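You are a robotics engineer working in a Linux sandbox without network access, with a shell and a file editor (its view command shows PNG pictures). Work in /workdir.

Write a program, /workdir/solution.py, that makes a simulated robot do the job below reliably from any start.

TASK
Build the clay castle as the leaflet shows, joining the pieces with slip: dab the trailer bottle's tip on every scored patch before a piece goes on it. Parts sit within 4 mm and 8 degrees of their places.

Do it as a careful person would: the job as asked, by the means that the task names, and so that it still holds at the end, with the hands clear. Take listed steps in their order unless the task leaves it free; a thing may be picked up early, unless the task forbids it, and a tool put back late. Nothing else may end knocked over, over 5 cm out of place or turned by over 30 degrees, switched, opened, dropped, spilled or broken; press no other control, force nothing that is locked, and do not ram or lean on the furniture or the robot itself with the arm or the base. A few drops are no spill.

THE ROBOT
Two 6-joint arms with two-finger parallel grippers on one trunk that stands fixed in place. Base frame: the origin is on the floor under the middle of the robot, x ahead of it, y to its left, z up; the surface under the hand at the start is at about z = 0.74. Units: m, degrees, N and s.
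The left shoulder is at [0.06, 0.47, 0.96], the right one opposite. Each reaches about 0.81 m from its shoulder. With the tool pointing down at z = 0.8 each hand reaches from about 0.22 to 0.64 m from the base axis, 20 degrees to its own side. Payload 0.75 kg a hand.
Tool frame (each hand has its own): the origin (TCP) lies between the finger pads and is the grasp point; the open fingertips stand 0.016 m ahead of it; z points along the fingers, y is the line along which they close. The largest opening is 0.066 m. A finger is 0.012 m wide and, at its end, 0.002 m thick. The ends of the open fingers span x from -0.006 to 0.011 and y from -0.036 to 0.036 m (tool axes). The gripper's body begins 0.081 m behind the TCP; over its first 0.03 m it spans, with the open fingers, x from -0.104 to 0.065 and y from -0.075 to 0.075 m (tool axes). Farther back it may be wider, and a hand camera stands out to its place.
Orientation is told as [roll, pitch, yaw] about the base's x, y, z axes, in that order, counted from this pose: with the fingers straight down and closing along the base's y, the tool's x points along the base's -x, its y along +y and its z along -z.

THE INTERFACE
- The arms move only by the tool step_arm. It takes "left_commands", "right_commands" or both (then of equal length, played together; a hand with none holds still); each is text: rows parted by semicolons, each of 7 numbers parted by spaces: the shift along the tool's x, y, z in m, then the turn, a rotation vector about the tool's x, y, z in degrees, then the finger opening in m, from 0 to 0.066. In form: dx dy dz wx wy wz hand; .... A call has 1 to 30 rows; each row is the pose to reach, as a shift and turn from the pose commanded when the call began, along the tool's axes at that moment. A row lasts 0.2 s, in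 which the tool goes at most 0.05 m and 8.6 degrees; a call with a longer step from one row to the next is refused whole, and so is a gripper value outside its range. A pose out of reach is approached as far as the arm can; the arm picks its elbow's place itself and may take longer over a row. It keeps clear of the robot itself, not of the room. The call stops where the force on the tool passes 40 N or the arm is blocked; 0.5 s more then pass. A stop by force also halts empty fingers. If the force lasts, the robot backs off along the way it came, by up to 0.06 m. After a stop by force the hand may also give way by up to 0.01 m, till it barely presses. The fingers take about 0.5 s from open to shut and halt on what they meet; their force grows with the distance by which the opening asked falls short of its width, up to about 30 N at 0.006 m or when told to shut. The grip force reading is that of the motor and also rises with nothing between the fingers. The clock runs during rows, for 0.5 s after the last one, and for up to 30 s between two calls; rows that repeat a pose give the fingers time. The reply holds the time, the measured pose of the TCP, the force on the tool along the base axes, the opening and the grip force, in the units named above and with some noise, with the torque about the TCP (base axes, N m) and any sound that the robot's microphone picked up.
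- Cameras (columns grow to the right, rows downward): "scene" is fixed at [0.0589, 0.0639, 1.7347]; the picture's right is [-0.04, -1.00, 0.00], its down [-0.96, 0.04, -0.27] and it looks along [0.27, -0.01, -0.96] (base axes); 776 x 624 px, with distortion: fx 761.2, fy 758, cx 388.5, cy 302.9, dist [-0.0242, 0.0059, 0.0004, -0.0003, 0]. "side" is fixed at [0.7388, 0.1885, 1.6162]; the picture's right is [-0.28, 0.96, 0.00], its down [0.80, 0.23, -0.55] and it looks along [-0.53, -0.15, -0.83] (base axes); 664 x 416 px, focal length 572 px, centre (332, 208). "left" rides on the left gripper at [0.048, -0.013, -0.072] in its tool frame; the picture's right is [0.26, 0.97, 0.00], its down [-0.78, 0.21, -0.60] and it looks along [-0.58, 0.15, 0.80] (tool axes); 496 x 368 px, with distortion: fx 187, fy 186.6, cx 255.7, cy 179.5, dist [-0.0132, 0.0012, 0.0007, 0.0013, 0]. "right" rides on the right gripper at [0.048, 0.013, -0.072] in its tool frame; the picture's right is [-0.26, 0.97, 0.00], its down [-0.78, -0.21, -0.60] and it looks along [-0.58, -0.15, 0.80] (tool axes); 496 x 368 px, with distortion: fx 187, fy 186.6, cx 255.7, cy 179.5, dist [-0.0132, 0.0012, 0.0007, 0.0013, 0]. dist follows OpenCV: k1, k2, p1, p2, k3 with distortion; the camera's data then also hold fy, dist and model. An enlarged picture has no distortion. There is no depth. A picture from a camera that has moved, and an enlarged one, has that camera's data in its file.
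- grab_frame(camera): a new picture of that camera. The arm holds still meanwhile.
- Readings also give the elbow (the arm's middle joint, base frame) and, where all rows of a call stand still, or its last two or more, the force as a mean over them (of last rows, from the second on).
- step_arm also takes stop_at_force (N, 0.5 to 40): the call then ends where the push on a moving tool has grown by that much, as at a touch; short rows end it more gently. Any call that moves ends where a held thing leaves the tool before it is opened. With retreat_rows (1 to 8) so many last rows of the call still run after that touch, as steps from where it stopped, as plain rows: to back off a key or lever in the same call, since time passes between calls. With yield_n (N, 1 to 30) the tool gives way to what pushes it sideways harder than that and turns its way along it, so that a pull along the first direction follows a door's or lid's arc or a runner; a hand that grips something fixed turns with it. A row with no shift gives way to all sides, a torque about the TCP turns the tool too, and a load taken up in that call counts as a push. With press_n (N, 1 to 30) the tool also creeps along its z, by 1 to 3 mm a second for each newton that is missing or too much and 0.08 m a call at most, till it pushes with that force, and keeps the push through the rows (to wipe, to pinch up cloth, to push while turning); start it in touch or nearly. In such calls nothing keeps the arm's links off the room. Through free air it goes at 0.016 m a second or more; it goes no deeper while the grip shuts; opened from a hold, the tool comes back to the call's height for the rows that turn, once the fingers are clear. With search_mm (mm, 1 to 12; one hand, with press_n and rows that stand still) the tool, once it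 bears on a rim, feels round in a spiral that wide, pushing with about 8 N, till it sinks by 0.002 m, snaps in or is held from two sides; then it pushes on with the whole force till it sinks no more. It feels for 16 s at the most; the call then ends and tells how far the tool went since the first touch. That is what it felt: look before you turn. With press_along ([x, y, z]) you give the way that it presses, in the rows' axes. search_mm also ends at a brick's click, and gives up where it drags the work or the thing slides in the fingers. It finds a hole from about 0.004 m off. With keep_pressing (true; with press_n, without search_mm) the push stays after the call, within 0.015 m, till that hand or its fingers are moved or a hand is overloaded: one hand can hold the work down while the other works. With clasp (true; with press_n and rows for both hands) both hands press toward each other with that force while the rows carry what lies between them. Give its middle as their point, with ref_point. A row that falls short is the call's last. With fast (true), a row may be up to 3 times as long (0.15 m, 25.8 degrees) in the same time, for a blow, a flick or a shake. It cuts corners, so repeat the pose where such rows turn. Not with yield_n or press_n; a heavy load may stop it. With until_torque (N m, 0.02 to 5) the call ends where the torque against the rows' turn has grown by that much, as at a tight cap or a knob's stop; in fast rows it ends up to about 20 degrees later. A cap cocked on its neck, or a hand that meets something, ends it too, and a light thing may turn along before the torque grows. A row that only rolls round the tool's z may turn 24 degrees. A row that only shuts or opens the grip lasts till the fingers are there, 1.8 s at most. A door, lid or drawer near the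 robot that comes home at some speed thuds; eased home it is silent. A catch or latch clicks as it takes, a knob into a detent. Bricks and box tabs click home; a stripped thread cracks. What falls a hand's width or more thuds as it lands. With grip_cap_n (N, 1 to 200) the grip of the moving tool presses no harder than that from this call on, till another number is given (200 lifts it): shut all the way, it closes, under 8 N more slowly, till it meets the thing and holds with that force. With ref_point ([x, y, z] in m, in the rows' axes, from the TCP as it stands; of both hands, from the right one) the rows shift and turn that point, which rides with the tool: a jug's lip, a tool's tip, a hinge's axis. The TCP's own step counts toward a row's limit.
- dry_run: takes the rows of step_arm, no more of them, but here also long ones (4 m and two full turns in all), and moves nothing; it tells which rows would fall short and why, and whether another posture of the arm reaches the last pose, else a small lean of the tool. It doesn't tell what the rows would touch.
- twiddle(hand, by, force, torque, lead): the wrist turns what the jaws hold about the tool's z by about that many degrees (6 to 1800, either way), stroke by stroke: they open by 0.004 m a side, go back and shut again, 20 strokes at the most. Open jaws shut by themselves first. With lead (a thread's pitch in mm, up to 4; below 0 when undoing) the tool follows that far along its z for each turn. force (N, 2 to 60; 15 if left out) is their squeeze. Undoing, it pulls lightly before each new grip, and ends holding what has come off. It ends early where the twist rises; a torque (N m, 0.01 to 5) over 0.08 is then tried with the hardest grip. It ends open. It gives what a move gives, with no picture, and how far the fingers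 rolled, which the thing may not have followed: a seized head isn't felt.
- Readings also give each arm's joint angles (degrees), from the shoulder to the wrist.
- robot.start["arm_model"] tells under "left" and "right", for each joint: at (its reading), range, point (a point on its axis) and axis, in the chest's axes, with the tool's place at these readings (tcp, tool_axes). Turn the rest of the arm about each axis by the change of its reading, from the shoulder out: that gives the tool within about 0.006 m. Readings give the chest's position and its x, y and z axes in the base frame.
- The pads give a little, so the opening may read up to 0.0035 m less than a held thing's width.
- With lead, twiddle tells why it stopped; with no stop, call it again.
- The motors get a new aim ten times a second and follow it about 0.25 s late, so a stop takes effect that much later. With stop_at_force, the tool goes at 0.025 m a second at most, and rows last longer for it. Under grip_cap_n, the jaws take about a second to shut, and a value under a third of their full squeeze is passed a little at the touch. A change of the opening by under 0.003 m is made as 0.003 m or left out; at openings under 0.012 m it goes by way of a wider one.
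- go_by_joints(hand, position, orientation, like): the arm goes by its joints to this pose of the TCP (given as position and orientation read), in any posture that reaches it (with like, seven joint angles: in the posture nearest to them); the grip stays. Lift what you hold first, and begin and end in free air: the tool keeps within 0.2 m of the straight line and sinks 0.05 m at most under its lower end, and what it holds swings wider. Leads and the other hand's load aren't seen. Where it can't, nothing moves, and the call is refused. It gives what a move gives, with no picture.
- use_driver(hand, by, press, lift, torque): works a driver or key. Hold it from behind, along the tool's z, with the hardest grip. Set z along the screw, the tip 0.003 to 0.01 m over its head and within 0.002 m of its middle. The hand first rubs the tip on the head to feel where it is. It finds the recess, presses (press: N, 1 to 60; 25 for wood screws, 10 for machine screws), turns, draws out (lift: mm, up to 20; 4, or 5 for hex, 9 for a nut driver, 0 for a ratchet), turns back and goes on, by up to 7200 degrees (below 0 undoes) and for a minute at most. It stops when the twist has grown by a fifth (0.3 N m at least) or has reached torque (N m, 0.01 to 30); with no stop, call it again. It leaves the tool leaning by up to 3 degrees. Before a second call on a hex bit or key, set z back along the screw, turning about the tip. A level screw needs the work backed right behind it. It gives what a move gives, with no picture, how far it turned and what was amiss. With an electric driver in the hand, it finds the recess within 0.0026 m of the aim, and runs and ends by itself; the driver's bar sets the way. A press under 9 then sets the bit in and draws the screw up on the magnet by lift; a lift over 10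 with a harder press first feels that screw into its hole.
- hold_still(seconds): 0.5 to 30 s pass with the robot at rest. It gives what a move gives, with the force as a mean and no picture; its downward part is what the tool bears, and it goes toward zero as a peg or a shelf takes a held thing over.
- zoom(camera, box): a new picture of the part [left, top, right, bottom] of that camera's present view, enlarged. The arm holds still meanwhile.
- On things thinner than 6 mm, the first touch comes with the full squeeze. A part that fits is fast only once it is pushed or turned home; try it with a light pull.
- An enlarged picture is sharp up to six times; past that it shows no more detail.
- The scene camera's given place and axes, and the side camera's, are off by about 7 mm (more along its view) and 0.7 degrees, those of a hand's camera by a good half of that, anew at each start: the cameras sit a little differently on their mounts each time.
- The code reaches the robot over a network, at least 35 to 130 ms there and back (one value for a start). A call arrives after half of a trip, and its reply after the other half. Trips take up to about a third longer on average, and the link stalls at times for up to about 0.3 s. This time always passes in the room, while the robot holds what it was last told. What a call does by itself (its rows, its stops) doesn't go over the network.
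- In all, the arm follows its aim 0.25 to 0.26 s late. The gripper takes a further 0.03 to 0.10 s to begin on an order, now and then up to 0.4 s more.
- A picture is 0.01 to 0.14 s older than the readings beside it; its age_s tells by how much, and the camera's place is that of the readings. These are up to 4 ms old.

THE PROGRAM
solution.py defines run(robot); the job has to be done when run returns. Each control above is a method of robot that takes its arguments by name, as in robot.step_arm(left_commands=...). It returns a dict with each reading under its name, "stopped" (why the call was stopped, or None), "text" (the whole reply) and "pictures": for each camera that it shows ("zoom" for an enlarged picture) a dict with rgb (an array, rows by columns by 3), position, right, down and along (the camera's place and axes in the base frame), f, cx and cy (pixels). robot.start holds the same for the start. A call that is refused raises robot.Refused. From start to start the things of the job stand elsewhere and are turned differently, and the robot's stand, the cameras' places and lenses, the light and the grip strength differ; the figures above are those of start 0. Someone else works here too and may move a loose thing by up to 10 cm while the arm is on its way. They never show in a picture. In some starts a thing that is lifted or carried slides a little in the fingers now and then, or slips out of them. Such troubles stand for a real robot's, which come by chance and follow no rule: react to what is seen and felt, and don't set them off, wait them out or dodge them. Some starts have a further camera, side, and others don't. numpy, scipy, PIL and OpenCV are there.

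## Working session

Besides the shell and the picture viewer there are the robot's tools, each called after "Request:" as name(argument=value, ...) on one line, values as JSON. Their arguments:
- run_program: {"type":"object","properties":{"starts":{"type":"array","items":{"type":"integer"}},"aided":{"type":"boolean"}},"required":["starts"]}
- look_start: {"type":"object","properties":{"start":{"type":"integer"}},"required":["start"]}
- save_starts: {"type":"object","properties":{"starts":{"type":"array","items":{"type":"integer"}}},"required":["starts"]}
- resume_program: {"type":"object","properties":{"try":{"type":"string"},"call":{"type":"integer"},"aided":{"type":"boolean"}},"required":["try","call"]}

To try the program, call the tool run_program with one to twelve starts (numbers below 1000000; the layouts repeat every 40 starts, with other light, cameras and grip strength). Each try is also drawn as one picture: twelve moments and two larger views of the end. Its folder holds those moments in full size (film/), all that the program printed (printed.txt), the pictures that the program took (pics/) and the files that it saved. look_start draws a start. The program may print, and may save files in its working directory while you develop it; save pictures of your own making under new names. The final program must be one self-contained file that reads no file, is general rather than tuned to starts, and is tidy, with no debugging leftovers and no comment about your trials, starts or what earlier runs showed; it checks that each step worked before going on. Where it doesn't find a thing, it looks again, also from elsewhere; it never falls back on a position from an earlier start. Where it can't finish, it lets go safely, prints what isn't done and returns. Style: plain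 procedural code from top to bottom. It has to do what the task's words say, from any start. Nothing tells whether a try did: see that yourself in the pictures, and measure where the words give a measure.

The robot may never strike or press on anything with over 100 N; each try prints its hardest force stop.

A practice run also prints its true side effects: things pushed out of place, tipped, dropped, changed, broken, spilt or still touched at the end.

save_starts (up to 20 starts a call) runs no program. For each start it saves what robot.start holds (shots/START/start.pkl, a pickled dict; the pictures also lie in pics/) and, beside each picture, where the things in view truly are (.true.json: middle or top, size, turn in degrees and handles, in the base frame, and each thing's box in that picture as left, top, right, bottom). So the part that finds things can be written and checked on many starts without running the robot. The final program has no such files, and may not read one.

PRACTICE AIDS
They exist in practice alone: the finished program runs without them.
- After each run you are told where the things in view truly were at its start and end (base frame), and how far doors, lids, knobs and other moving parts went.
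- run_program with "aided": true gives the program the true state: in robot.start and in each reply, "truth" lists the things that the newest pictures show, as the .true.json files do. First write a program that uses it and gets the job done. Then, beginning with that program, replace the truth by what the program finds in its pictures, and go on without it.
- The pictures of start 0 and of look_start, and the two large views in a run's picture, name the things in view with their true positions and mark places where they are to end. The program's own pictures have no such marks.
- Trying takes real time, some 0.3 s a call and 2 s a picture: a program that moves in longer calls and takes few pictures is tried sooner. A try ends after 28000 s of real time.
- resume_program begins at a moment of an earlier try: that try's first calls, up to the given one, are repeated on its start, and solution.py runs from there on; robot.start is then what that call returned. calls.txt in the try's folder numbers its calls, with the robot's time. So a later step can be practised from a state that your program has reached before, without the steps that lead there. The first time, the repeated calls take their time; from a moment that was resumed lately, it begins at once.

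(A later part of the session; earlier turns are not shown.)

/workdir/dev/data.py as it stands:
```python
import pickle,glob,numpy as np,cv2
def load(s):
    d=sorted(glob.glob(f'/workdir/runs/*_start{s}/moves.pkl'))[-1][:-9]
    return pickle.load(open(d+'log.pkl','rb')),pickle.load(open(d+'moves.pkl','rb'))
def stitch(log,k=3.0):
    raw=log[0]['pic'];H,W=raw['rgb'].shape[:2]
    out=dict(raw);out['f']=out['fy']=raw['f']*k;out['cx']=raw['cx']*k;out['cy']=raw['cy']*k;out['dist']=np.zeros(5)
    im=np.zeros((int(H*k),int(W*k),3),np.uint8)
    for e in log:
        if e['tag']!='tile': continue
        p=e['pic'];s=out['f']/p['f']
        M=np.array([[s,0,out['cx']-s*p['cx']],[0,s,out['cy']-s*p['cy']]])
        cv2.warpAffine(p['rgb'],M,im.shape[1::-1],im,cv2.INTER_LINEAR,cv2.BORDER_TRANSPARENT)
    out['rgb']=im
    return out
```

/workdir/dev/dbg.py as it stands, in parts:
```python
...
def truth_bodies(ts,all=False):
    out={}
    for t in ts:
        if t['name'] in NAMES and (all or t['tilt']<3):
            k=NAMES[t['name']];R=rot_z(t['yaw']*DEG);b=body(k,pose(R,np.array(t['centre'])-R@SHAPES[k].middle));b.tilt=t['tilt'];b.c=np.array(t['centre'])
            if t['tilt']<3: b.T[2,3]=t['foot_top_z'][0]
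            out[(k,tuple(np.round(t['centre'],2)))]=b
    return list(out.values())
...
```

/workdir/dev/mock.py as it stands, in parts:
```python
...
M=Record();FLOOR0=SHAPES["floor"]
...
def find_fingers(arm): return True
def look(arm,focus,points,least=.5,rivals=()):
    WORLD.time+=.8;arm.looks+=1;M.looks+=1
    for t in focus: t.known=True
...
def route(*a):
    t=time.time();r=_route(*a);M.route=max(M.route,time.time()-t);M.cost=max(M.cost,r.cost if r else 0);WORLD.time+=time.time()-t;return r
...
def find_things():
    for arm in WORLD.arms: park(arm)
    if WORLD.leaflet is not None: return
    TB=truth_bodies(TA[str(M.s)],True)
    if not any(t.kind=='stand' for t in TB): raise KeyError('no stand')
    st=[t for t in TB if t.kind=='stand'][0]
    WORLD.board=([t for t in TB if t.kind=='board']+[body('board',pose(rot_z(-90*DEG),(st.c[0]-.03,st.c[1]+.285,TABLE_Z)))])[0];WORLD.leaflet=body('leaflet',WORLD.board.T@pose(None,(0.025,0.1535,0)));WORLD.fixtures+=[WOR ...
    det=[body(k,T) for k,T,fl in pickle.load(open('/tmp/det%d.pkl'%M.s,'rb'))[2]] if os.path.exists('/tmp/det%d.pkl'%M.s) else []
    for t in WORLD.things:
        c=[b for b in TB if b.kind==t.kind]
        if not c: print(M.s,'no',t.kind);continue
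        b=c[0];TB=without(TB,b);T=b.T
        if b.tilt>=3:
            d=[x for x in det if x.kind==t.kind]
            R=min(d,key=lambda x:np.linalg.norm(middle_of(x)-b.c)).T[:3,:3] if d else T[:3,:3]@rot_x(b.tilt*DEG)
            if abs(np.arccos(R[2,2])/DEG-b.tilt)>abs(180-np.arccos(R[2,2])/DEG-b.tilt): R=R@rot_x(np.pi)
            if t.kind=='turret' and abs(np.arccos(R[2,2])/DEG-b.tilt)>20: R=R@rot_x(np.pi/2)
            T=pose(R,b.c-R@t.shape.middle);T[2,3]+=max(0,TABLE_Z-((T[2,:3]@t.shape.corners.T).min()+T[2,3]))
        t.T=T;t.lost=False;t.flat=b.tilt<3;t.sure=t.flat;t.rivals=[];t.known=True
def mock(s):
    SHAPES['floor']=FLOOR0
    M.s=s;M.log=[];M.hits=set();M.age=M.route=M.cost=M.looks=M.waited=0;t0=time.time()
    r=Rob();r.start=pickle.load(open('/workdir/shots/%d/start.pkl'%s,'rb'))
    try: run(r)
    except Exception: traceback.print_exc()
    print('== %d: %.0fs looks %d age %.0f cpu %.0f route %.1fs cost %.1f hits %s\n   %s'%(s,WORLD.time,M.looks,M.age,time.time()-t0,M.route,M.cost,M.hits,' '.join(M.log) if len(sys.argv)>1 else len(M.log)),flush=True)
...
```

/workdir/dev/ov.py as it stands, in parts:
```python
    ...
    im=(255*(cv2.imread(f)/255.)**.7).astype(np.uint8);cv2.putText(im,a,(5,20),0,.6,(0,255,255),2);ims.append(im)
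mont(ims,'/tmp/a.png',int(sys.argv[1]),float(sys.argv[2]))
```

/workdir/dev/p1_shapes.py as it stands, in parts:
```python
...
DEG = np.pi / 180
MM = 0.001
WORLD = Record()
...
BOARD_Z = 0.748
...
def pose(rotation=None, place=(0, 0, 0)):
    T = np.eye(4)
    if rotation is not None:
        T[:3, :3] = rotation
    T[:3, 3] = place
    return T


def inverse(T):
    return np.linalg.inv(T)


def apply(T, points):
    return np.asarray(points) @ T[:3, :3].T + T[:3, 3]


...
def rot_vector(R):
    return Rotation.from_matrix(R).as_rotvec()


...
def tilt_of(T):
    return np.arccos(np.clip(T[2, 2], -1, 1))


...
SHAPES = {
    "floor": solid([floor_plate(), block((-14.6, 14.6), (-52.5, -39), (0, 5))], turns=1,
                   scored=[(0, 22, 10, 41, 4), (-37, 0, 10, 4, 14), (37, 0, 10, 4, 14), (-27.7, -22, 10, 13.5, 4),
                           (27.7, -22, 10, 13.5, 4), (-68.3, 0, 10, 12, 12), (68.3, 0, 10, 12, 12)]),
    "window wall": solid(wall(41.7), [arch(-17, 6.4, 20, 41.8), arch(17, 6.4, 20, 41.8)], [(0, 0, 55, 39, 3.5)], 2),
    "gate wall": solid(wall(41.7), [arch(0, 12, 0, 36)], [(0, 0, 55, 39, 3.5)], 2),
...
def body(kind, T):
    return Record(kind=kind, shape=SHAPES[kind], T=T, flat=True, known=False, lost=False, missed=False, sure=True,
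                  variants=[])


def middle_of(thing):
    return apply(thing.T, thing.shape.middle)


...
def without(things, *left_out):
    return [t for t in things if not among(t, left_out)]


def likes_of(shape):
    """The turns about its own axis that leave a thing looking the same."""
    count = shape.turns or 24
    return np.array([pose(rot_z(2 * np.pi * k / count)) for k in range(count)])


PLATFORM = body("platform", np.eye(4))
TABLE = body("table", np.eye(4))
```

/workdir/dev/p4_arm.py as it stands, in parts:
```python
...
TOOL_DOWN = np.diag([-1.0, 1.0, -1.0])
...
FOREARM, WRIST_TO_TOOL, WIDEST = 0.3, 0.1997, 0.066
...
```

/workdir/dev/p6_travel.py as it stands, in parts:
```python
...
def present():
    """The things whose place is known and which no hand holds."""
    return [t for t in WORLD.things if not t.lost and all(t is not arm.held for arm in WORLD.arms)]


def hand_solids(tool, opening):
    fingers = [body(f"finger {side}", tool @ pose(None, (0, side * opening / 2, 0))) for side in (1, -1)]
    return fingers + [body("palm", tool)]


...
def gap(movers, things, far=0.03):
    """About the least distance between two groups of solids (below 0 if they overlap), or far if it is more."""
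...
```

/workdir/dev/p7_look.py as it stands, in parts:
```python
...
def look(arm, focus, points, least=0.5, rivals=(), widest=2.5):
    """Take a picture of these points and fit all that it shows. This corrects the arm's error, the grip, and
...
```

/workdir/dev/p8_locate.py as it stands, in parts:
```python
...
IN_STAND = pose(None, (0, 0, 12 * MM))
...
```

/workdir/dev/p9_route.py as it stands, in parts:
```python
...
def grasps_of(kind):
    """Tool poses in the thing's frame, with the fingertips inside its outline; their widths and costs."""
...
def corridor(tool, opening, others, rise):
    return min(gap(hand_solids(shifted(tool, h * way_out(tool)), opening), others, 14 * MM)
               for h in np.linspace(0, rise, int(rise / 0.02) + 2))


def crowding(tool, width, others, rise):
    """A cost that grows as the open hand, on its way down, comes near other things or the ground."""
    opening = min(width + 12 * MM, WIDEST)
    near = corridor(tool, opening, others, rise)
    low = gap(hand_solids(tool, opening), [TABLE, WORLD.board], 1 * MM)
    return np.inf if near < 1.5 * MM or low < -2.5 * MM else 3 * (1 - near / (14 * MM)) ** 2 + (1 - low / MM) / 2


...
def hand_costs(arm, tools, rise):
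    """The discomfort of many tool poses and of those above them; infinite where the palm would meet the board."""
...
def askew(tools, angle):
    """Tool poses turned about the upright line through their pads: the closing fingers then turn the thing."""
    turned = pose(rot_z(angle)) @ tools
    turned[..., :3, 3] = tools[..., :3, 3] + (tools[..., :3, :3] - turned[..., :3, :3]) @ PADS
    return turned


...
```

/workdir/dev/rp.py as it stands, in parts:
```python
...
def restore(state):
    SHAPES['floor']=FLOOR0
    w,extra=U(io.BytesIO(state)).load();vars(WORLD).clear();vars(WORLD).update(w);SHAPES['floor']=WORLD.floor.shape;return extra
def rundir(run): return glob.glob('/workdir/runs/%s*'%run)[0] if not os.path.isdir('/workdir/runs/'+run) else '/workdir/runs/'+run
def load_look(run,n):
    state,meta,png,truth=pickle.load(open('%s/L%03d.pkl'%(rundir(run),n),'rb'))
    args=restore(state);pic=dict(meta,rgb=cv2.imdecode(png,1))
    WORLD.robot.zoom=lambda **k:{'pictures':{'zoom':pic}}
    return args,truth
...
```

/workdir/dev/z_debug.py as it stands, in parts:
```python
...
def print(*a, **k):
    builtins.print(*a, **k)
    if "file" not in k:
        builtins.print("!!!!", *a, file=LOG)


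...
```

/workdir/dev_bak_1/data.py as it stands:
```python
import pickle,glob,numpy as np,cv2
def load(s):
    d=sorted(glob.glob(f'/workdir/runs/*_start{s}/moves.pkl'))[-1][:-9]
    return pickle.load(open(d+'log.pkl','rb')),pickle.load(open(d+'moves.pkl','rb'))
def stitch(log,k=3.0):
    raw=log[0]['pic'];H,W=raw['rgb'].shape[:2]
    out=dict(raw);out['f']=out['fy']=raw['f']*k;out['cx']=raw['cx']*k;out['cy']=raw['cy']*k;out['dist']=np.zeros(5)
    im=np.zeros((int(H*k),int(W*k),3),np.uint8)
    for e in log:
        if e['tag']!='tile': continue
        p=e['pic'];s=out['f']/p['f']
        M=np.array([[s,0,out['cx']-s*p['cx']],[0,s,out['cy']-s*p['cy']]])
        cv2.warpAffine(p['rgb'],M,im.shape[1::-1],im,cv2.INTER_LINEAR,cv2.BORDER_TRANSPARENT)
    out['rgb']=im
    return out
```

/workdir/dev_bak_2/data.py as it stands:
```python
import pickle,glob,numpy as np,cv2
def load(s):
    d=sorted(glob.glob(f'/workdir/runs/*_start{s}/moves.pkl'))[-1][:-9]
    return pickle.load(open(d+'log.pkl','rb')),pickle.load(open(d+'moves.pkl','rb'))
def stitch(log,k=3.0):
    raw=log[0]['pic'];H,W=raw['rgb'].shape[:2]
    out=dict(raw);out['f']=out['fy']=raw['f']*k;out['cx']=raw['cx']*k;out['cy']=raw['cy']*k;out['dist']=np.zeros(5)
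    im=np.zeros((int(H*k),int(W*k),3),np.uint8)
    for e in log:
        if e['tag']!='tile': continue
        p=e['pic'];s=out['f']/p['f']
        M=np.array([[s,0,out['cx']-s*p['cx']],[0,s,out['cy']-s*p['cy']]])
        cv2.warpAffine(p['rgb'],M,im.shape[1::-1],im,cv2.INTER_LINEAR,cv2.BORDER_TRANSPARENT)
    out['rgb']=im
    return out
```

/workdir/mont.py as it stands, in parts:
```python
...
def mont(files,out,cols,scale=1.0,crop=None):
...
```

```bash
cd /workdir && cat > /tmp/firm2.py <<'E'
exec(open('/workdir/dev/rp.py').read())
import collections
g=collections.defaultdict(list)
for run in sys.argv[1:]:
    for f in sorted(glob.glob(rundir(run)+'/L*.pkl')):
        n=int(f[-7:-4]);args,truth=load_look(run,n);arm,focus=args[:2]
        if len(focus)!=1 or focus[0] is WORLD.floor: continue
        try: look(*args)
        except Trouble as t: print(run,n,t);continue
        g[focus[0].kind].append(focus[0].firm)
        if focus[0].firm<0.3: print(run,n,focus[0].kind,focus[0].seen,round(focus[0].match,2),round(focus[0].firm,2))
print({k:np.percentile(v,[0,50]).round(2).tolist() for k,v in g.items()})
E
export OMP_NUM_THREADS=1; (python3 /tmp/firm2.py 032_start40 032_start45 031_start42 > /tmp/f1.txt 2>&1 & python3 /tmp/firm2.py 032_start47 032_start53 031_start61 > /tmp/f2.txt 2>&1; wait); cat /tmp/f1.txt /tmp/f2.txt | tail -30
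```

```text
{'turret': [0.65, 0.78], 'spire': [0.81, 0.89], 'short wall': [0.48, 0.61], 'tower': [0.53, 0.7], 'bottle': [0.78, 0.86], 'stand': [0.64, 0.78], 'window wall': [0.7, 0.72], 'gate wall': [0.5, 0.71], 'roof': [0.55, 0.66], 'cone': [0.76, 0.83]}
{'turret': [0.55, 0.63], 'tower': [0.49, 0.65], 'cone': [0.77, 0.83], 'bottle': [0.87, 0.9], 'stand': [0.55, 0.83], 'window wall': [0.46, 0.47], 'short wall': [0.42, 0.67], 'gate wall': [0.48, 0.57], 'roof': [0.6, 0.63], 'spire': [0.86, 0.91]}
```

```bash
cd /workdir && sed -i 's/^def look(arm,focus,points,least=.5,rivals=()):/def look(arm,focus,points,least=.5,rivals=(),widest=1):/' dev/mock.py && cat > /tmp/p4.py <<'E'
exec(open('/workdir/dev/rp.py').read())
restore(open('/workdir/runs/032_start40/W0561.pkl','rb').read())
print(WORLD.floor.T[:3,3],rot_vector(WORLD.floor.T[:3,:3])/DEG)
steps=WORLD.rounds[-1]
for step in steps:
  goal=WORLD.floor.T@step.place
  for piece in WORLD.pieces:
    print(piece.kind,piece.T[:3,3],'goal',goal[:3,3])
    others=without(present(),piece)+[WORLD.leaflet,PLATFORM]
    G=grasps_of('cone');tools=(goal@likes_of(piece.shape))[:,None]@G.T
    for arm in WORLD.arms:
        c=hand_costs(arm,tools,step.rise);print(arm.name,'reach',np.isfinite(c).sum(),c.min())
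        ok=[(c[i,j]+crowding(tools[i,j],G.width[j],others,step.rise),i,j) for i,j in np.argwhere(np.isfinite(c))]
        print('  free',sum(np.isfinite(o[0]) for o in ok),min(ok) if ok else None)
    r=route(piece,[goal],[0],step.rise,without(present(),piece));print(r and (r.cost,r.last,r.arm.name))
print([(t.kind,t.T[:3,3]) for t in present()])
E
python3 /tmp/p4.py; ls /tmp/det*.pkl | wc -l
```

```text
[0.33  0.085 0.748] [-0.465  0.133  0.176]
cone [ 0.244 -0.287  0.748] goal [0.261 0.086 0.829]
left reach 246 0.00011564971595807844
  free 115 (np.float64(0.3315190706886269), np.int64(1), np.int64(16))
right reach 118 0.045517334448793134
  free 49 (np.float64(0.5020953126694325), np.int64(1), np.int64(14))
None
cone [ 0.266 -0.07   0.748] goal [0.261 0.086 0.829]
left reach 246 0.00011564971595807844
  free 115 (np.float64(0.3315190706886269), np.int64(1), np.int64(16))
right reach 118 0.045517334448793134
  free 49 (np.float64(0.5020953126694325), np.int64(1), np.int64(14))
(np.float64(1.0376567387143034), True, 'right')
cone [ 0.244 -0.287  0.748] goal [0.398 0.086 0.828]
left reach 200 0.00011564971595807844
  free 81 (np.float64(0.40614237563621797), np.int64(13), np.int64(16))
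right reach 59 0.4306788380254321
  free 12 (np.float64(1.7373755939641269), np.int64(18), np.int64(19))
None
cone [ 0.266 -0.07   0.748] goal [0.398 0.086 0.828]
left reach 200 0.00011564971595807844
  free 81 (np.float64(0.40614237563621797), np.int64(13), np.int64(16))
right reach 59 0.4306788380254321
  free 12 (np.float64(1.7373755939641269), np.int64(18), np.int64(19))
(np.float64(2.0160988633144563), True, 'left')
[('floor', array([0.33 , 0.085, 0.748])), ('stand', array([ 0.332, -0.29 ,  0.748])), ('bottle', array([ 0.33 , -0.292,  0.76 ])), ('cone', array([ 0.244, -0.287,  0.748])), ('cone', array([ 0.266, -0.07 ,  0.748]))]
16
```

```bash
cd /workdir && export OMP_NUM_THREADS=1; time timeout 570 python3 dev/mock.py > /tmp/mock.txt 2>&1; grep -v "^   [0-9]*$" /tmp/mock.txt | grep -v "^  \|Traceback" | cut -c1-170
```

```text
KeyError: 'no stand'
== 0: 9s looks 0 age 0 cpu 0 route 0.0s cost 0.0 hits set()
== 1: 867s looks 130 age 152 cpu 20 route 0.5s cost 6.6 hits set()
== 2: 831s looks 126 age 150 cpu 22 route 0.6s cost 3.3 hits set()
414 s: no grasp takes the turret to its place
419 s: a turret is not found
419 s: a turret is not found
419 s: a turret is not found
419 s: a turret is not found
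419 s: a turret is not found
419 s: a turret is not found
419 s: a turret is not found
419 s: a turret is not found
419 s: a turret is not found
419 s: a turret is not found
419 s: a turret is not found
419 s: a turret is not found
419 s: a turret is not found
419 s: a turret is not found
419 s: a turret is not found
419 s: a turret is not found
419 s: a turret is not found
419 s: a turret is not found
419 s: a turret is not found
Not done: a turret is not on the castle.
Not done: a spire is not on the castle.
Not done: a tower is not on the castle.
Not done: a tower is not on the castle.
Not done: a cone is not on the castle.
Not done: a cone is not on the castle.
== 4: 448s looks 68 age 146 cpu 11 route 0.5s cost 7.8 hits set()
== 3: 828s looks 124 age 154 cpu 20 route 0.5s cost 3.9 hits set()
== 5: 810s looks 124 age 146 cpu 19 route 0.6s cost 3.2 hits set()
== 6: 868s looks 129 age 158 cpu 20 route 0.8s cost 4.1 hits set()
== 7: 832s looks 124 age 159 cpu 19 route 0.6s cost 3.1 hits set()
777 s: the right hand has no free way
== 8: 985s looks 140 age 179 cpu 22 route 1.2s cost 7.4 hits set()
== 9: 902s looks 132 age 163 cpu 19 route 1.2s cost 9.9 hits set()
== 10: 917s looks 136 age 149 cpu 20 route 0.4s cost 7.1 hits set()
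== 11: 865s looks 126 age 157 cpu 20 route 0.4s cost 4.4 hits set()
KeyError: 'no stand'
== 13: 9s looks 0 age 0 cpu 0 route 0.0s cost 0.0 hits set()
== 12: 862s looks 126 age 148 cpu 21 route 1.9s cost 6.2 hits set()
== 14: 893s looks 130 age 156 cpu 19 route 1.3s cost 6.2 hits set()
== 15: 859s looks 124 age 160 cpu 19 route 1.4s cost 3.9 hits set()
== 16: 848s looks 129 age 145 cpu 23 route 0.9s cost 8.7 hits set()
== 17: 855s looks 126 age 158 cpu 20 route 1.0s cost 5.8 hits set()
91 s: no grasp takes the short wall to its place
97 s: a short wall is not found
97 s: a short wall is not found
97 s: a short wall is not found
97 s: a short wall is not found
97 s: a short wall is not found
97 s: a short wall is not found
97 s: a short wall is not found
97 s: a short wall is not found
97 s: a short wall is not found
97 s: a short wall is not found
97 s: a short wall is not found
97 s: a short wall is not found
97 s: a short wall is not found
97 s: a short wall is not found
97 s: a short wall is not found
97 s: a short wall is not found
97 s: a short wall is not found
97 s: a short wall is not found
97 s: a short wall is not found
Not done: a window wall is not on the castle.
Not done: a short wall is not on the castle.
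Not done: a short wall is not on the castle.
Not done: a gate wall is not on the castle.
Not done: a roof is not on the castle.
Not done: a turret is not on the castle.
Not done: a spire is not on the castle.
Not done: a tower is not on the castle.
Not done: a tower is not on the castle.
Not done: a cone is not on the castle.
Not done: a cone is not on the castle.
== 19: 97s looks 15 age 0 cpu 3 route 0.2s cost 6.0 hits set()
== 18: 864s looks 124 age 161 cpu 20 route 1.9s cost 3.8 hits set()
== 20: 852s looks 129 age 154 cpu 21 route 0.5s cost 6.8 hits set()
== 21: 886s looks 127 age 162 cpu 21 route 1.4s cost 4.0 hits set()
492 s: no grasp takes the tower to its place
496 s: a tower is not found
496 s: a tower is not found
496 s: a tower is not found
497 s: a tower is not found
497 s: a tower is not found
497 s: a tower is not found
497 s: a tower is not found
497 s: a tower is not found
497 s: a tower is not found
497 s: a tower is not found
497 s: a tower is not found
497 s: a tower is not found
497 s: a tower is not found
497 s: a tower is not found
497 s: a tower is not found
497 s: a tower is not found
497 s: a tower is not found
497 s: a tower is not found
497 s: a tower is not found
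Not done: a spire is not on the castle.
Not done: a tower is not on the castle.
Not done: a tower is not on the castle.
Not done: a cone is not on the castle.
Not done: a cone is not on the castle.
== 22: 521s looks 77 age 151 cpu 19 route 1.1s cost 3.2 hits set()
== 23: 859s looks 127 age 157 cpu 24 route 0.6s cost 5.6 hits set()
== 24: 936s looks 134 age 157 cpu 22 route 1.5s cost 6.2 hits set()
== 25: 840s looks 121 age 161 cpu 19 route 1.3s cost 3.7 hits set()
== 26: 894s looks 135 age 146 cpu 22 route 0.6s cost 5.6 hits set()
== 27: 900s looks 131 age 149 cpu 21 route 1.9s cost 8.9 hits set()
== 28: 891s looks 131 age 153 cpu 22 route 0.8s cost 12.1 hits set()
KeyError: 'no stand'
== 30: 9s looks 0 age 0 cpu 0 route 0.0s cost 0.0 hits set()
== 29: 906s looks 132 age 156 cpu 21 route 0.6s cost 6.4 hits set()
68 s: no grasp takes the short wall to its place
75 s: no grasp takes the short wall to its place
75 s: a short wall is not found
75 s: a short wall is not found
75 s: a short wall is not found
75 s: a short wall is not found
75 s: a short wall is not found
75 s: a short wall is not found
75 s: a short wall is not found
75 s: a short wall is not found
76 s: a short wall is not found
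76 s: a short wall is not found
76 s: a short wall is not found
76 s: a short wall is not found
76 s: a short wall is not found
76 s: a short wall is not found
76 s: a short wall is not found
76 s: a short wall is not found
76 s: a short wall is not found
76 s: a short wall is not found
Not done: a window wall is not on the castle.
Not done: a short wall is not on the castle.
Not done: a short wall is not on the castle.
Not done: a gate wall is not on the castle.
Not done: a roof is not on the castle.
Not done: a turret is not on the castle.
Not done: a spire is not on the castle.
Not done: a tower is not on the castle.
Not done: a tower is not on the castle.
Not done: a cone is not on the castle.
Not done: a cone is not on the castle.
== 32: 76s looks 11 age 0 cpu 6 route 0.4s cost 5.4 hits set()
== 31: 860s looks 126 age 164 cpu 22 route 1.5s cost 5.6 hits set()
== 33: 840s looks 124 age 160 cpu 22 route 1.8s cost 3.1 hits set()
== 34: 883s looks 127 age 160 cpu 21 route 1.8s cost 6.2 hits set()
== 36: 834s looks 124 age 156 cpu 21 route 0.8s cost 3.1 hits set()
== 35: 955s looks 140 age 146 cpu 28 route 1.5s cost 19.5 hits set()
== 37: 860s looks 124 age 161 cpu 21 route 1.9s cost 3.6 hits set()
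== 38: 827s looks 126 age 144 cpu 23 route 0.6s cost 6.3 hits set()
== 39: 823s looks 121 age 163 cpu 20 route 0.8s cost 4.4 hits set()
real	6m16.280s
user	12m8.429s
sys	0m0.541s
```

```bash
cd /workdir && cat > /tmp/v.py <<'E'
exec(open('/workdir/dev/rp.py').read())
ims=[]
for s in map(int,sys.argv[1:]):
    st=pickle.load(open('/workdir/shots/%d/start.pkl'%s,'rb'))
    p=st['pictures'];im=p['scene']['rgb'][...,::-1]
    im=cv2.resize(im[150:560,60:776],None,fx=1.3,fy=1.3,interpolation=cv2.INTER_CUBIC).copy();cv2.putText(im,str(s),(5,25),0,.8,(0,255,255),2);ims.append(im)
mont(ims,'/tmp/a.png',2,1.0)
E
python3 /tmp/v.py 0 4 19 22 32 35; python3 - <<'E'
import json
T=json.load(open('/workdir/truth_all.json'))
for s in (0,4,19,22,32):
    print(s,[(t['name'],t['centre'],t['tilt']) for t in T[str(s)] if t['tilt']>3 or t['name'] in('trailer stand','clay pieces board')])
E
ls plans
```

```text
0 [('wire scoring tool', [0.473, 0.259, 0.746], 9)]
4 [('short wall', [0.358, 0.238, 0.744], 90), ('square turret', [0.507, -0.343, 0.754], 90), ('trailer stand', [0.393, -0.42, 0.786], 0), ('clay pieces board', [0.364, -0.135, 0.744], 0)]
19 [('short wall', [0.609, -0.001, 0.769], 54), ('round tower', [0.615, 0.19, 0.768], 69), ('square turret', [0.364, 0.237, 0.754], 90), ('clay pieces board', [0.465, -0.12, 0.744], 0), ('trailer stand', [0.495, -0.405, 0.786], 0), ('wire scoring tool', [0.625, 0.159, 0.746], 25)]
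22 [('round tower', [0.539, 0.088, 0.759], 93), ('trailer stand', [0.395, -0.405, 0.786], 0), ('wire scoring tool', [0.524, 0.16, 0.747], 6), ('clay pieces board', [0.365, -0.12, 0.744], 0)]
32 [('short wall', [0.634, 0.193, 0.757], 92), ('clay pieces board', [0.465, -0.07, 0.744], 0), ('trailer stand', [0.495, -0.355, 0.786], 0), ('wire scoring tool', [0.626, 0.209, 0.746], 34)]
0.pkl
11.pkl
12.pkl
16.pkl
19.pkl
2.pkl
20.pkl
22.pkl
24.pkl
27.pkl
28.pkl
35.pkl
4.pkl
42.pkl
43.pkl
46.pkl
50.pkl
54.pkl
6.pkl
61.pkl
8.pkl
9.pkl
```

View /tmp/a.png

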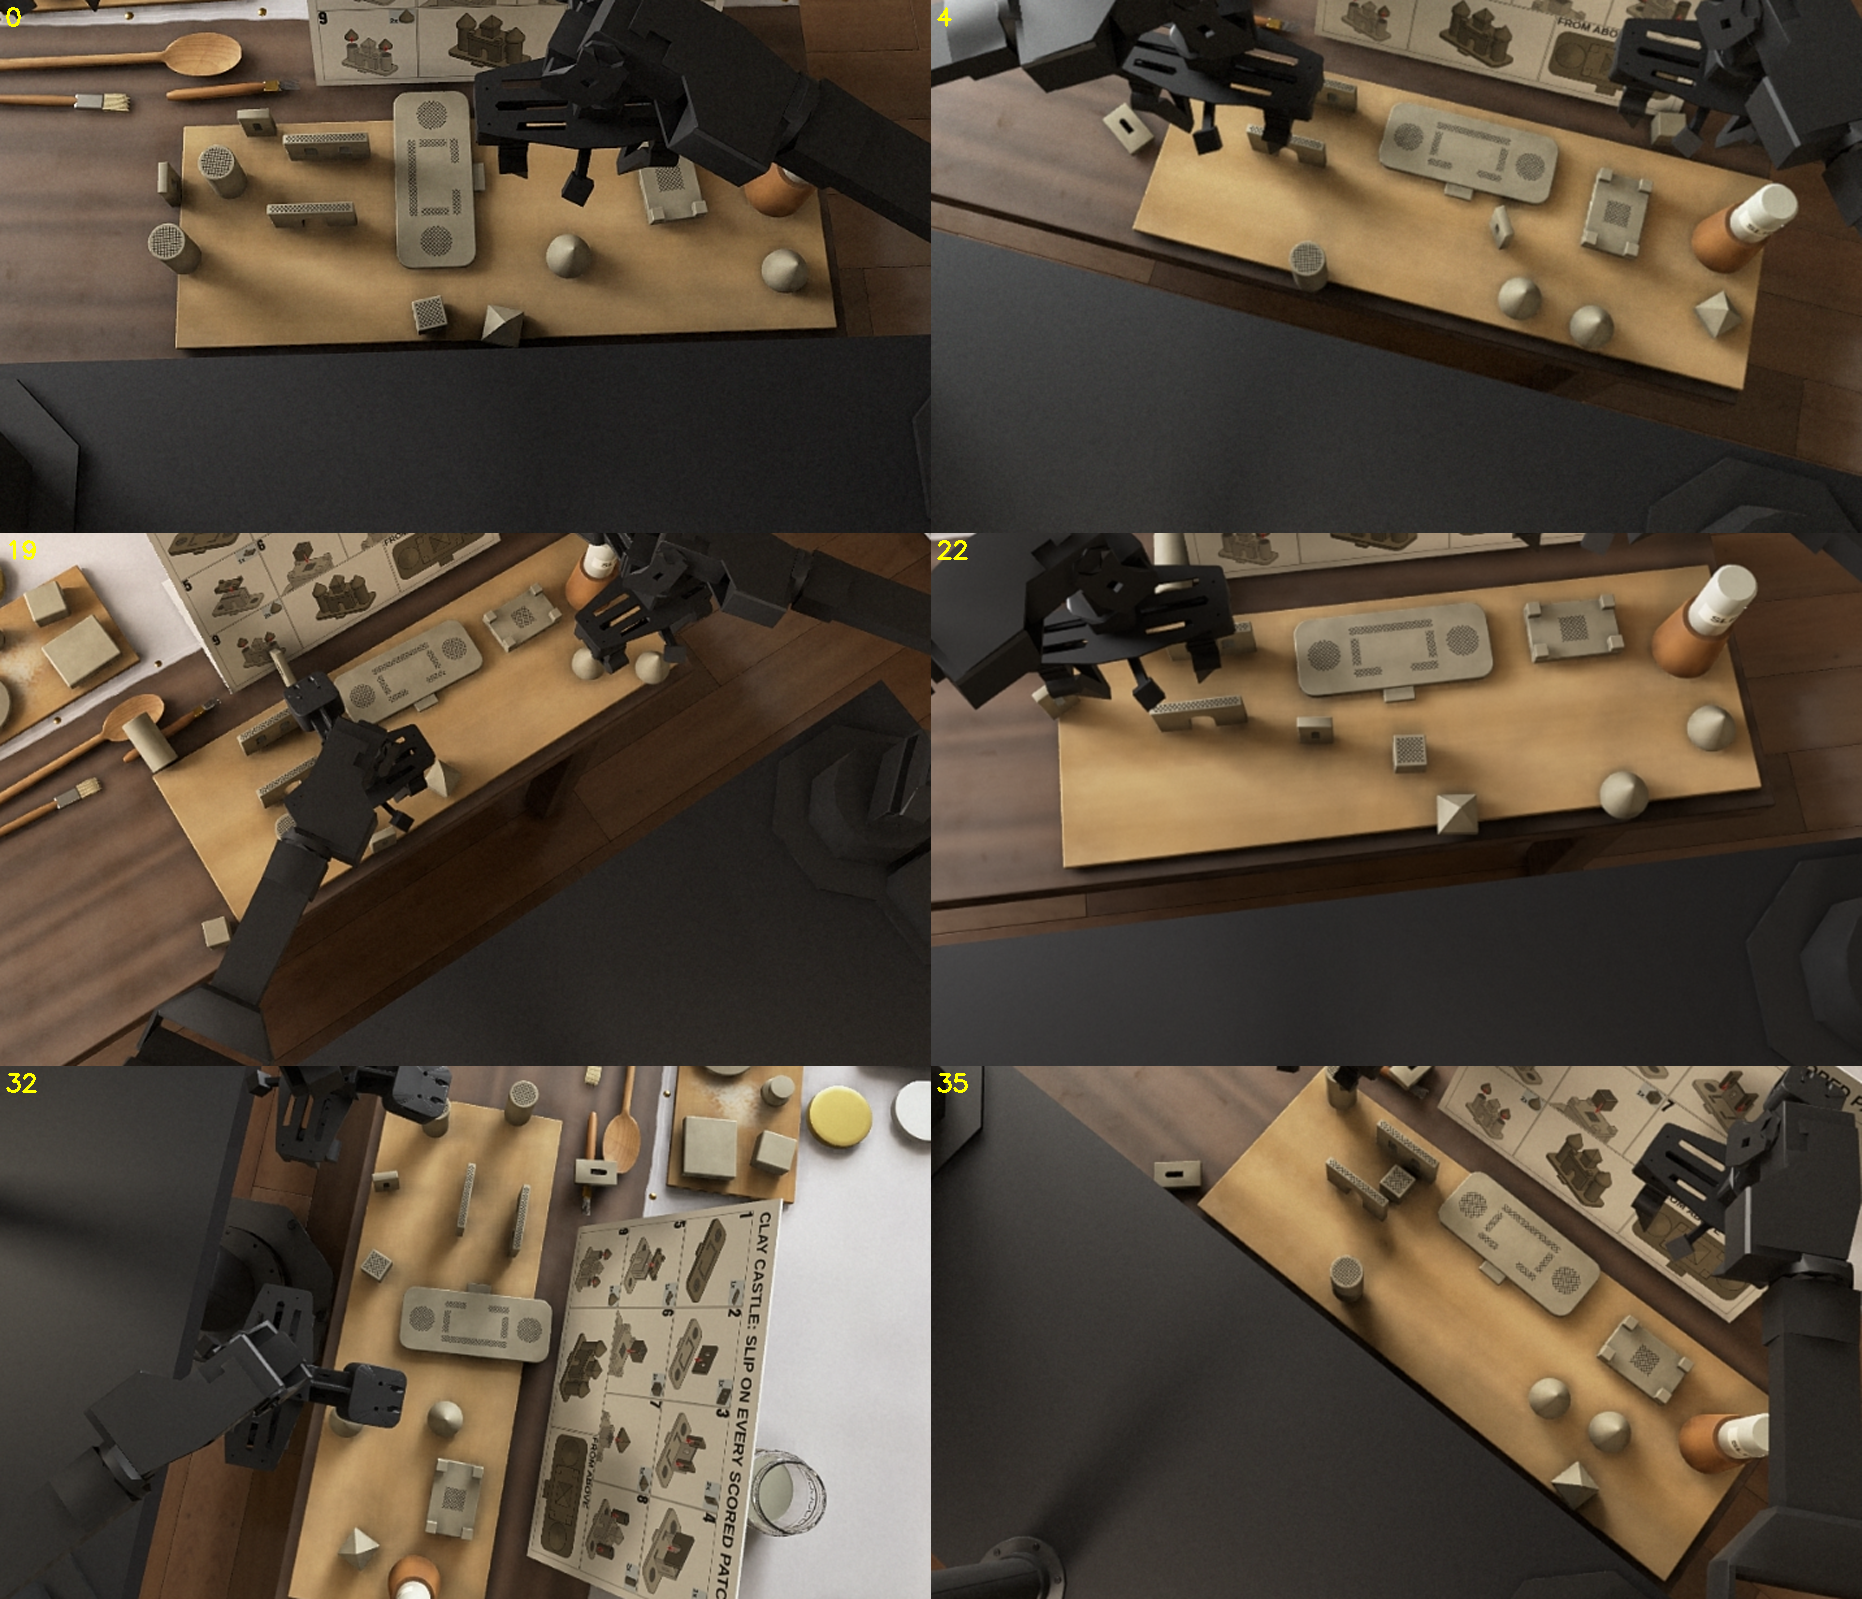

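```bash
cd /workdir && python3 - <<'E'
s=open('/workdir/dev/mock.py').read()
s=s.replace('''    if not any(t.kind=='stand' for t in TB): raise KeyError('no stand')
''','''    if os.path.exists('/workdir/dev/full%d.pkl'%M.s): TB=truth_bodies(pickle.load(open('/workdir/dev/full%d.pkl'%M.s,'rb')),True)
    if not any(t.kind=='stand' for t in TB):
        b=[t for t in TB if t.kind=='board'][0];c=b.c+[.03,-.285,0];c[2]=BOARD_Z
        TB+=[body('stand',pose(None,c)),body('bottle',pose(None,c)@IN_STAND)]
        for t in TB[-2:]: t.tilt=0;t.c=c
''')
s=s.replace('''def mock(s):''','''_bn=bring_near
def bring_near(piece,goal,rise,ghosts=()):
    try: return _bn(piece,goal,rise,ghosts)
    except Trouble as e:
        if 'no grasp' in str(e):
            piece.lost=False;r=WORLD.robot;WORLD.robot=None;pickle.dump((vars(WORLD),piece,goal,rise),open('/tmp/ng%d.pkl'%M.s,'wb'));WORLD.robot=r;raise KeyError(str(e))
        raise
def mock(s):''').replace("except Exception: traceback.print_exc()","except KeyError as e: print(s,e)\n    except Exception: traceback.print_exc()")
open('/workdir/dev/mock.py','w').write(s)
import pickle,glob
L=pickle.load(open('/workdir/runs/032_start40/L002.pkl','rb'))
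import sys;sys.path.insert(0,'dev');sys.path.insert(0,'.')
from data import load
for s in (0,4,19,22,32,35):
    try: log=load(s)[0]
    except Exception as e: print(s,e);continue
    allt={}
    for e in log:
        for t in e['truth'] or []: allt[t['name'],tuple(round(c,2) for c in t['centre'])]=t
    if s==0: pickle.dump(list(allt.values()),open('/workdir/dev/full%d.pkl'%s,'wb'));print(len(allt))
E
export OMP_NUM_THREADS=1; python3 dev/mock.py 0 13 30 4 19 22 32 2>&1 | grep -v "^   " | cut -c1-200
cat > /tmp/ng.py <<'E'
exec(open('/workdir/dev/dbg.py').read())
import collections
for s in map(int,sys.argv[1:]):
    w,piece,goal,rise=pickle.load(open('/tmp/ng%d.pkl'%s,'rb'));vars(WORLD).update(w)
    others=without(present(),piece)+[WORLD.leaflet,PLATFORM]
    print('==',s,piece.kind,middle_of(piece),'board frame',apply(inverse(WORLD.board.T),middle_of(piece)),'axes',piece.T[:3,:3].T.round(2).tolist(),'gap to leaflet',gap([piece],[WORLD.leaflet],.1))
    G=grasps_of(piece.kind)
    for skew in (0,14,-14,27,-27):
      tools=askew((piece.T@likes_of(piece.shape))[:,None]@G.T,skew*DEG);c=collections.Counter();best=[]
      for arm in WORLD.arms:
        cost=hand_costs(arm,tools,.04)
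        for i,j in np.argwhere(np.isfinite(cost)):
            op=min(G.width[j]+12*MM,WIDEST)
            gs={t.kind:corridor(tools[i,j],op,[t],.04) for t in others}
            gs['ground']=gap(hand_solids(tools[i,j],op),[TABLE,WORLD.board],1*MM)+4*MM
            k=min(gs,key=gs.get);best.append((round(gs[k]/MM,1),k,arm.name,round(cost[i,j],1)))
      print(skew,len(best),sorted(best)[::-1][:3])
E
python3 /tmp/ng.py 0 4 19 22 32 | sed 's/np.float64//g'
```

```text
20
32 list index out of range
Traceback (most recent call last):
  File "/workdir/dev/mock.py", line 88, in mock
  File "/workdir/dev/pa_build.py", line 542, in run
  File "/workdir/dev/pa_build.py", line 520, in work
  File "/workdir/dev/pa_build.py", line 493, in recover
  File "/workdir/dev/mock.py", line 60, in find_things
IndexError: list index out of range
== 13: 9s looks 0 age 0 cpu 0 route 0.0s cost 0.0 hits set()
Traceback (most recent call last):
  File "/workdir/dev/mock.py", line 88, in mock
  File "/workdir/dev/pa_build.py", line 542, in run
  File "/workdir/dev/pa_build.py", line 520, in work
  File "/workdir/dev/pa_build.py", line 493, in recover
  File "/workdir/dev/mock.py", line 60, in find_things
IndexError: list index out of range
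== 30: 9s looks 0 age 0 cpu 0 route 0.0s cost 0.0 hits set()
4 'no grasp takes the turret to its place'
== 4: 414s looks 68 age 146 cpu 12 route 0.5s cost 7.8 hits set()
19 'no grasp takes the short wall to its place'
== 19: 91s looks 15 age 0 cpu 2 route 0.2s cost 6.0 hits set()
== 0: 867s looks 124 age 149 cpu 20 route 1.2s cost 8.9 hits set()
32 'no grasp takes the short wall to its place'
== 32: 68s looks 11 age 0 cpu 3 route 0.3s cost 5.4 hits set()
22 'no grasp takes the tower to its place'
== 22: 491s looks 77 age 151 cpu 16 route 1.0s cost 3.2 hits set()Traceback (most recent call last):
  File "/tmp/ng.py", line 4, in <module>
    w,piece,goal,rise=pickle.load(open('/tmp/ng%d.pkl'%s,'rb'));vars(WORLD).update(w)
                                  ~~~~^^^^^^^^^^^^^^^^^^^^^^^^
FileNotFoundError: [Errno 2] No such file or directory: '/tmp/ng0.pkl'
```

```bash
cd /workdir && cat >> /tmp/p4.py <<'E'
WORLD.robot=None;pickle.dump((vars(WORLD),WORLD.pieces[0],WORLD.floor.T@steps[0].place,.025),open('/tmp/ng0.pkl','wb'))
E
python3 /tmp/p4.py >/dev/null; python3 /tmp/ng.py 0 4 19 22 32 | sed 's/np.float64//g'; python3 - <<'E'
import json
T=json.load(open('/workdir/truth_all.json'))
print([t for t in T['19'] if 'eaflet' in t['name'] or 'spoon' in t['name'] or 'scoring' in t['name'] or t['name']=='short wall'])
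print(sorted({t['name'] for s in T for t in T[s]}))
E
```

```text
== 0 cone [ 0.244 -0.287  0.768] board frame [ 0.283 -0.058  0.029] axes [[1.0, 0.01, -0.0], [-0.01, 1.0, 0.0], [0.0, -0.0, 1.0]] gap to leaflet 0.1
0 161 [((1.1), 'platform', 'right', (0.7)), ((-3.6), 'bottle', 'right', (0.8)), ((-4.8), 'bottle', 'right', (0.8))]
14 161 [((0.8), 'platform', 'right', (0.7)), ((-3.5), 'bottle', 'right', (0.8)), ((-5.1), 'bottle', 'right', (0.7))]
-14 162 [((1.4), 'platform', 'right', (0.7)), ((-3.7), 'bottle', 'right', (0.8)), ((-3.9), 'platform', 'right', (1.5))]
27 164 [((0.4), 'platform', 'right', (0.7)), ((-3.4), 'bottle', 'right', (0.8)), ((-5.7), 'platform', 'right', (0.3))]
-27 164 [((0.5), 'bottle', 'right', (0.7)), ((-4.0), 'bottle', 'right', (0.8)), ((-4.0), 'bottle', 'right', (0.8))]
== 4 turret [ 0.507 -0.343  0.755] board frame [0.208 0.143 0.016] axes [[0.19, -0.98, 0.0], [-0.06, -0.01, 1.0], [-0.98, -0.19, -0.06]] gap to leaflet -0.0013288406773489568
0 170 [((-1.4), 'leaflet', 'right', (0.0)), ((-1.4), 'leaflet', 'right', (0.0)), ((-1.5), 'leaflet', 'right', (0.2))]
14 170 [((-0.1), 'leaflet', 'right', (0.8)), ((-0.1), 'leaflet', 'right', (0.8)), ((-0.1), 'leaflet', 'right', (0.8))]
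-14 184 [(5.0, 'ground', 'right', (0.3)), (5.0, 'ground', 'right', (0.2)), ((0.2), 'bottle', 'right', (2.1))]
27 189 [((2.7), 'bottle', 'right', (1.9)), ((1.3), 'leaflet', 'right', (2.1)), ((1.3), 'leaflet', 'right', (2.1))]
-27 196 [(5.0, 'ground', 'right', (0.1)), ((3.0), 'stand', 'right', (1.0)), ((2.8), 'leaflet', 'right', (0.1))]
== 19 short wall [ 0.609 -0.001  0.769] board frame [-0.119  0.144  0.03 ] axes [[-0.58, -0.03, 0.81], [-0.04, -1.0, -0.07], [0.81, -0.07, 0.58]] gap to leaflet -0.0014624177829641821
0 0 []
14 0 []
-14 0 []
27 0 []
-27 0 []
== 22 tower [0.539 0.088 0.759] board frame [-0.208  0.174  0.02 ] axes [[0.02, 1.0, -0.06], [0.02, 0.06, 1.0], [1.0, -0.03, -0.02]] gap to leaflet 0.005142217162219825
0 48 [((-1.3), 'leaflet', 'left', (0.6)), ((-1.7), 'leaflet', 'left', (4.5)), ((-1.7), 'leaflet', 'left', (1.9))]
14 52 [((1.7), 'leaflet', 'left', (3.8)), ((0.2), 'leaflet', 'left', (3.5)), ((-1.1), 'leaflet', 'left', (3.8))]
-14 51 [((-1.4), 'leaflet', 'left', (1.1)), ((-1.5), 'leaflet', 'left', (1.0)), ((-1.6), 'leaflet', 'left', (0.4))]
27 58 [((2.6), 'ground', 'left', (4.2)), ((1.1), 'leaflet', 'left', (3.5)), ((0.8), 'tower', 'left', (4.5))]
-27 47 [((-1.3), 'tower', 'left', (0.8)), ((-1.4), 'leaflet', 'left', (0.9)), ((-1.7), 'leaflet', 'left', (3.3))]
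== 32 short wall [0.634 0.193 0.757] board frame [-0.263  0.169  0.018] axes [[-0.12, 0.99, 0.0], [0.03, 0.0, 1.0], [0.99, 0.12, -0.03]] gap to leaflet 0.05982962500524338
0 12 [(5.0, 'ground', 'left', (1.8)), (5.0, 'ground', 'left', (1.7)), (5.0, 'ground', 'left', (1.6))]
14 10 [(5.0, 'ground', 'left', (2.5)), (5.0, 'ground', 'left', (2.1)), (5.0, 'ground', 'left', (2.1))]
-14 12 [(5.0, 'ground', 'left', (3.3)), (5.0, 'ground', 'left', (1.8)), (5.0, 'ground', 'left', (1.7))]
27 0 []
-27 5 [(5.0, 'ground', 'left', (2.7)), (5.0, 'ground', 'left', (1.8)), (5.0, 'ground', 'left', (1.1))]
[{'name': 'short wall', 'centre': [0.609, -0.001, 0.769], 'size': [0.032, 0.01, 0.055], 'yaw': -178.0, 'tilt': 54, 'foot_top_z': [0.739, 0.798], 'box': [204, 208, 217, 238]}, {'name': 'short wall', 'centre': [0.35, 0.013, 0.776], 'size': [0.032, 0.01, 0.055], 'yaw': -98.0, 'tilt': 0, 'foot_top_z': [0.748, 0.803], 'box': [228, 74, 258, 101]}, {'name': 'wire scoring tool', 'centre': [0.625, 0.159, 0.746], 'size': [0.142, 0.014, 0.012], 'yaw': -86.0, 'tilt': 25, 'foot_top_z': [0.737, 0.754], 'box': [251, 225, 313, 236]}]
['battlement roof', 'castle floor', 'castle leaflet', 'clay pieces board', 'cone roof', 'gate wall', 'large clay slab', 'pyramid spire', 'round tower', 'short wall', 'slip brush', 'slip trailer bottle', 'square turret', 'trailer stand', 'window wall', 'wire scoring tool', 'wooden spoon']
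```

```bash
cd /workdir && cat > /tmp/ng2.py <<'E'
exec(open('/workdir/dev/dbg.py').read())
_cc=cheapest_chain;n=[0]
def cheapest_chain(least):
    r=_cc(least);n[0]+=1;n[1:]=[r,np.isfinite(least).sum((1,2))];return r
for s in map(int,sys.argv[1:]):
    w,piece,goal,rise=pickle.load(open('/tmp/ng%d.pkl'%s,'rb'));vars(WORLD).update(w);SHAPES['floor']=WORLD.floor.shape
    n[0]=0;t=time.time();r=route(piece,[goal],[0],rise,without(present(),piece))
    print(s,piece.kind,r and (round(r.cost,1),r.last,r.arm.name,round(tilt_of(piece.T@r.grasp@pose(TOOL_DOWN))/DEG),round(r.span-r.width,3)),'iters',n[0],'%.1fs'%(time.time()-t),'start/goal grasps',n[2][:2],'places',len(n[2])-2,[(int(a),int(b)) for a,b,_,_ in n[1][1]])
E
python3 /tmp/ng2.py 0 4 19 22 32
```

```text
0 cone None iters 302 1.0s start/goal grasps [ 0 25] places 11 [(0, 1)]
4 turret None iters 32 0.2s start/goal grasps [172  34] places 84 [(0, 1)]
19 short wall None iters 2 0.1s start/goal grasps [ 0 26] places 373 [(0, 1)]
22 tower None iters 258 1.0s start/goal grasps [ 0 44] places 146 [(0, 1)]
32 short wall (np.float64(18.6), np.False_, 'left', 18, np.float64(0.0)) iters 125 0.9s start/goal grasps [14 16] places 417 [(0, 240), (240, 273), (273, 1)]
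```

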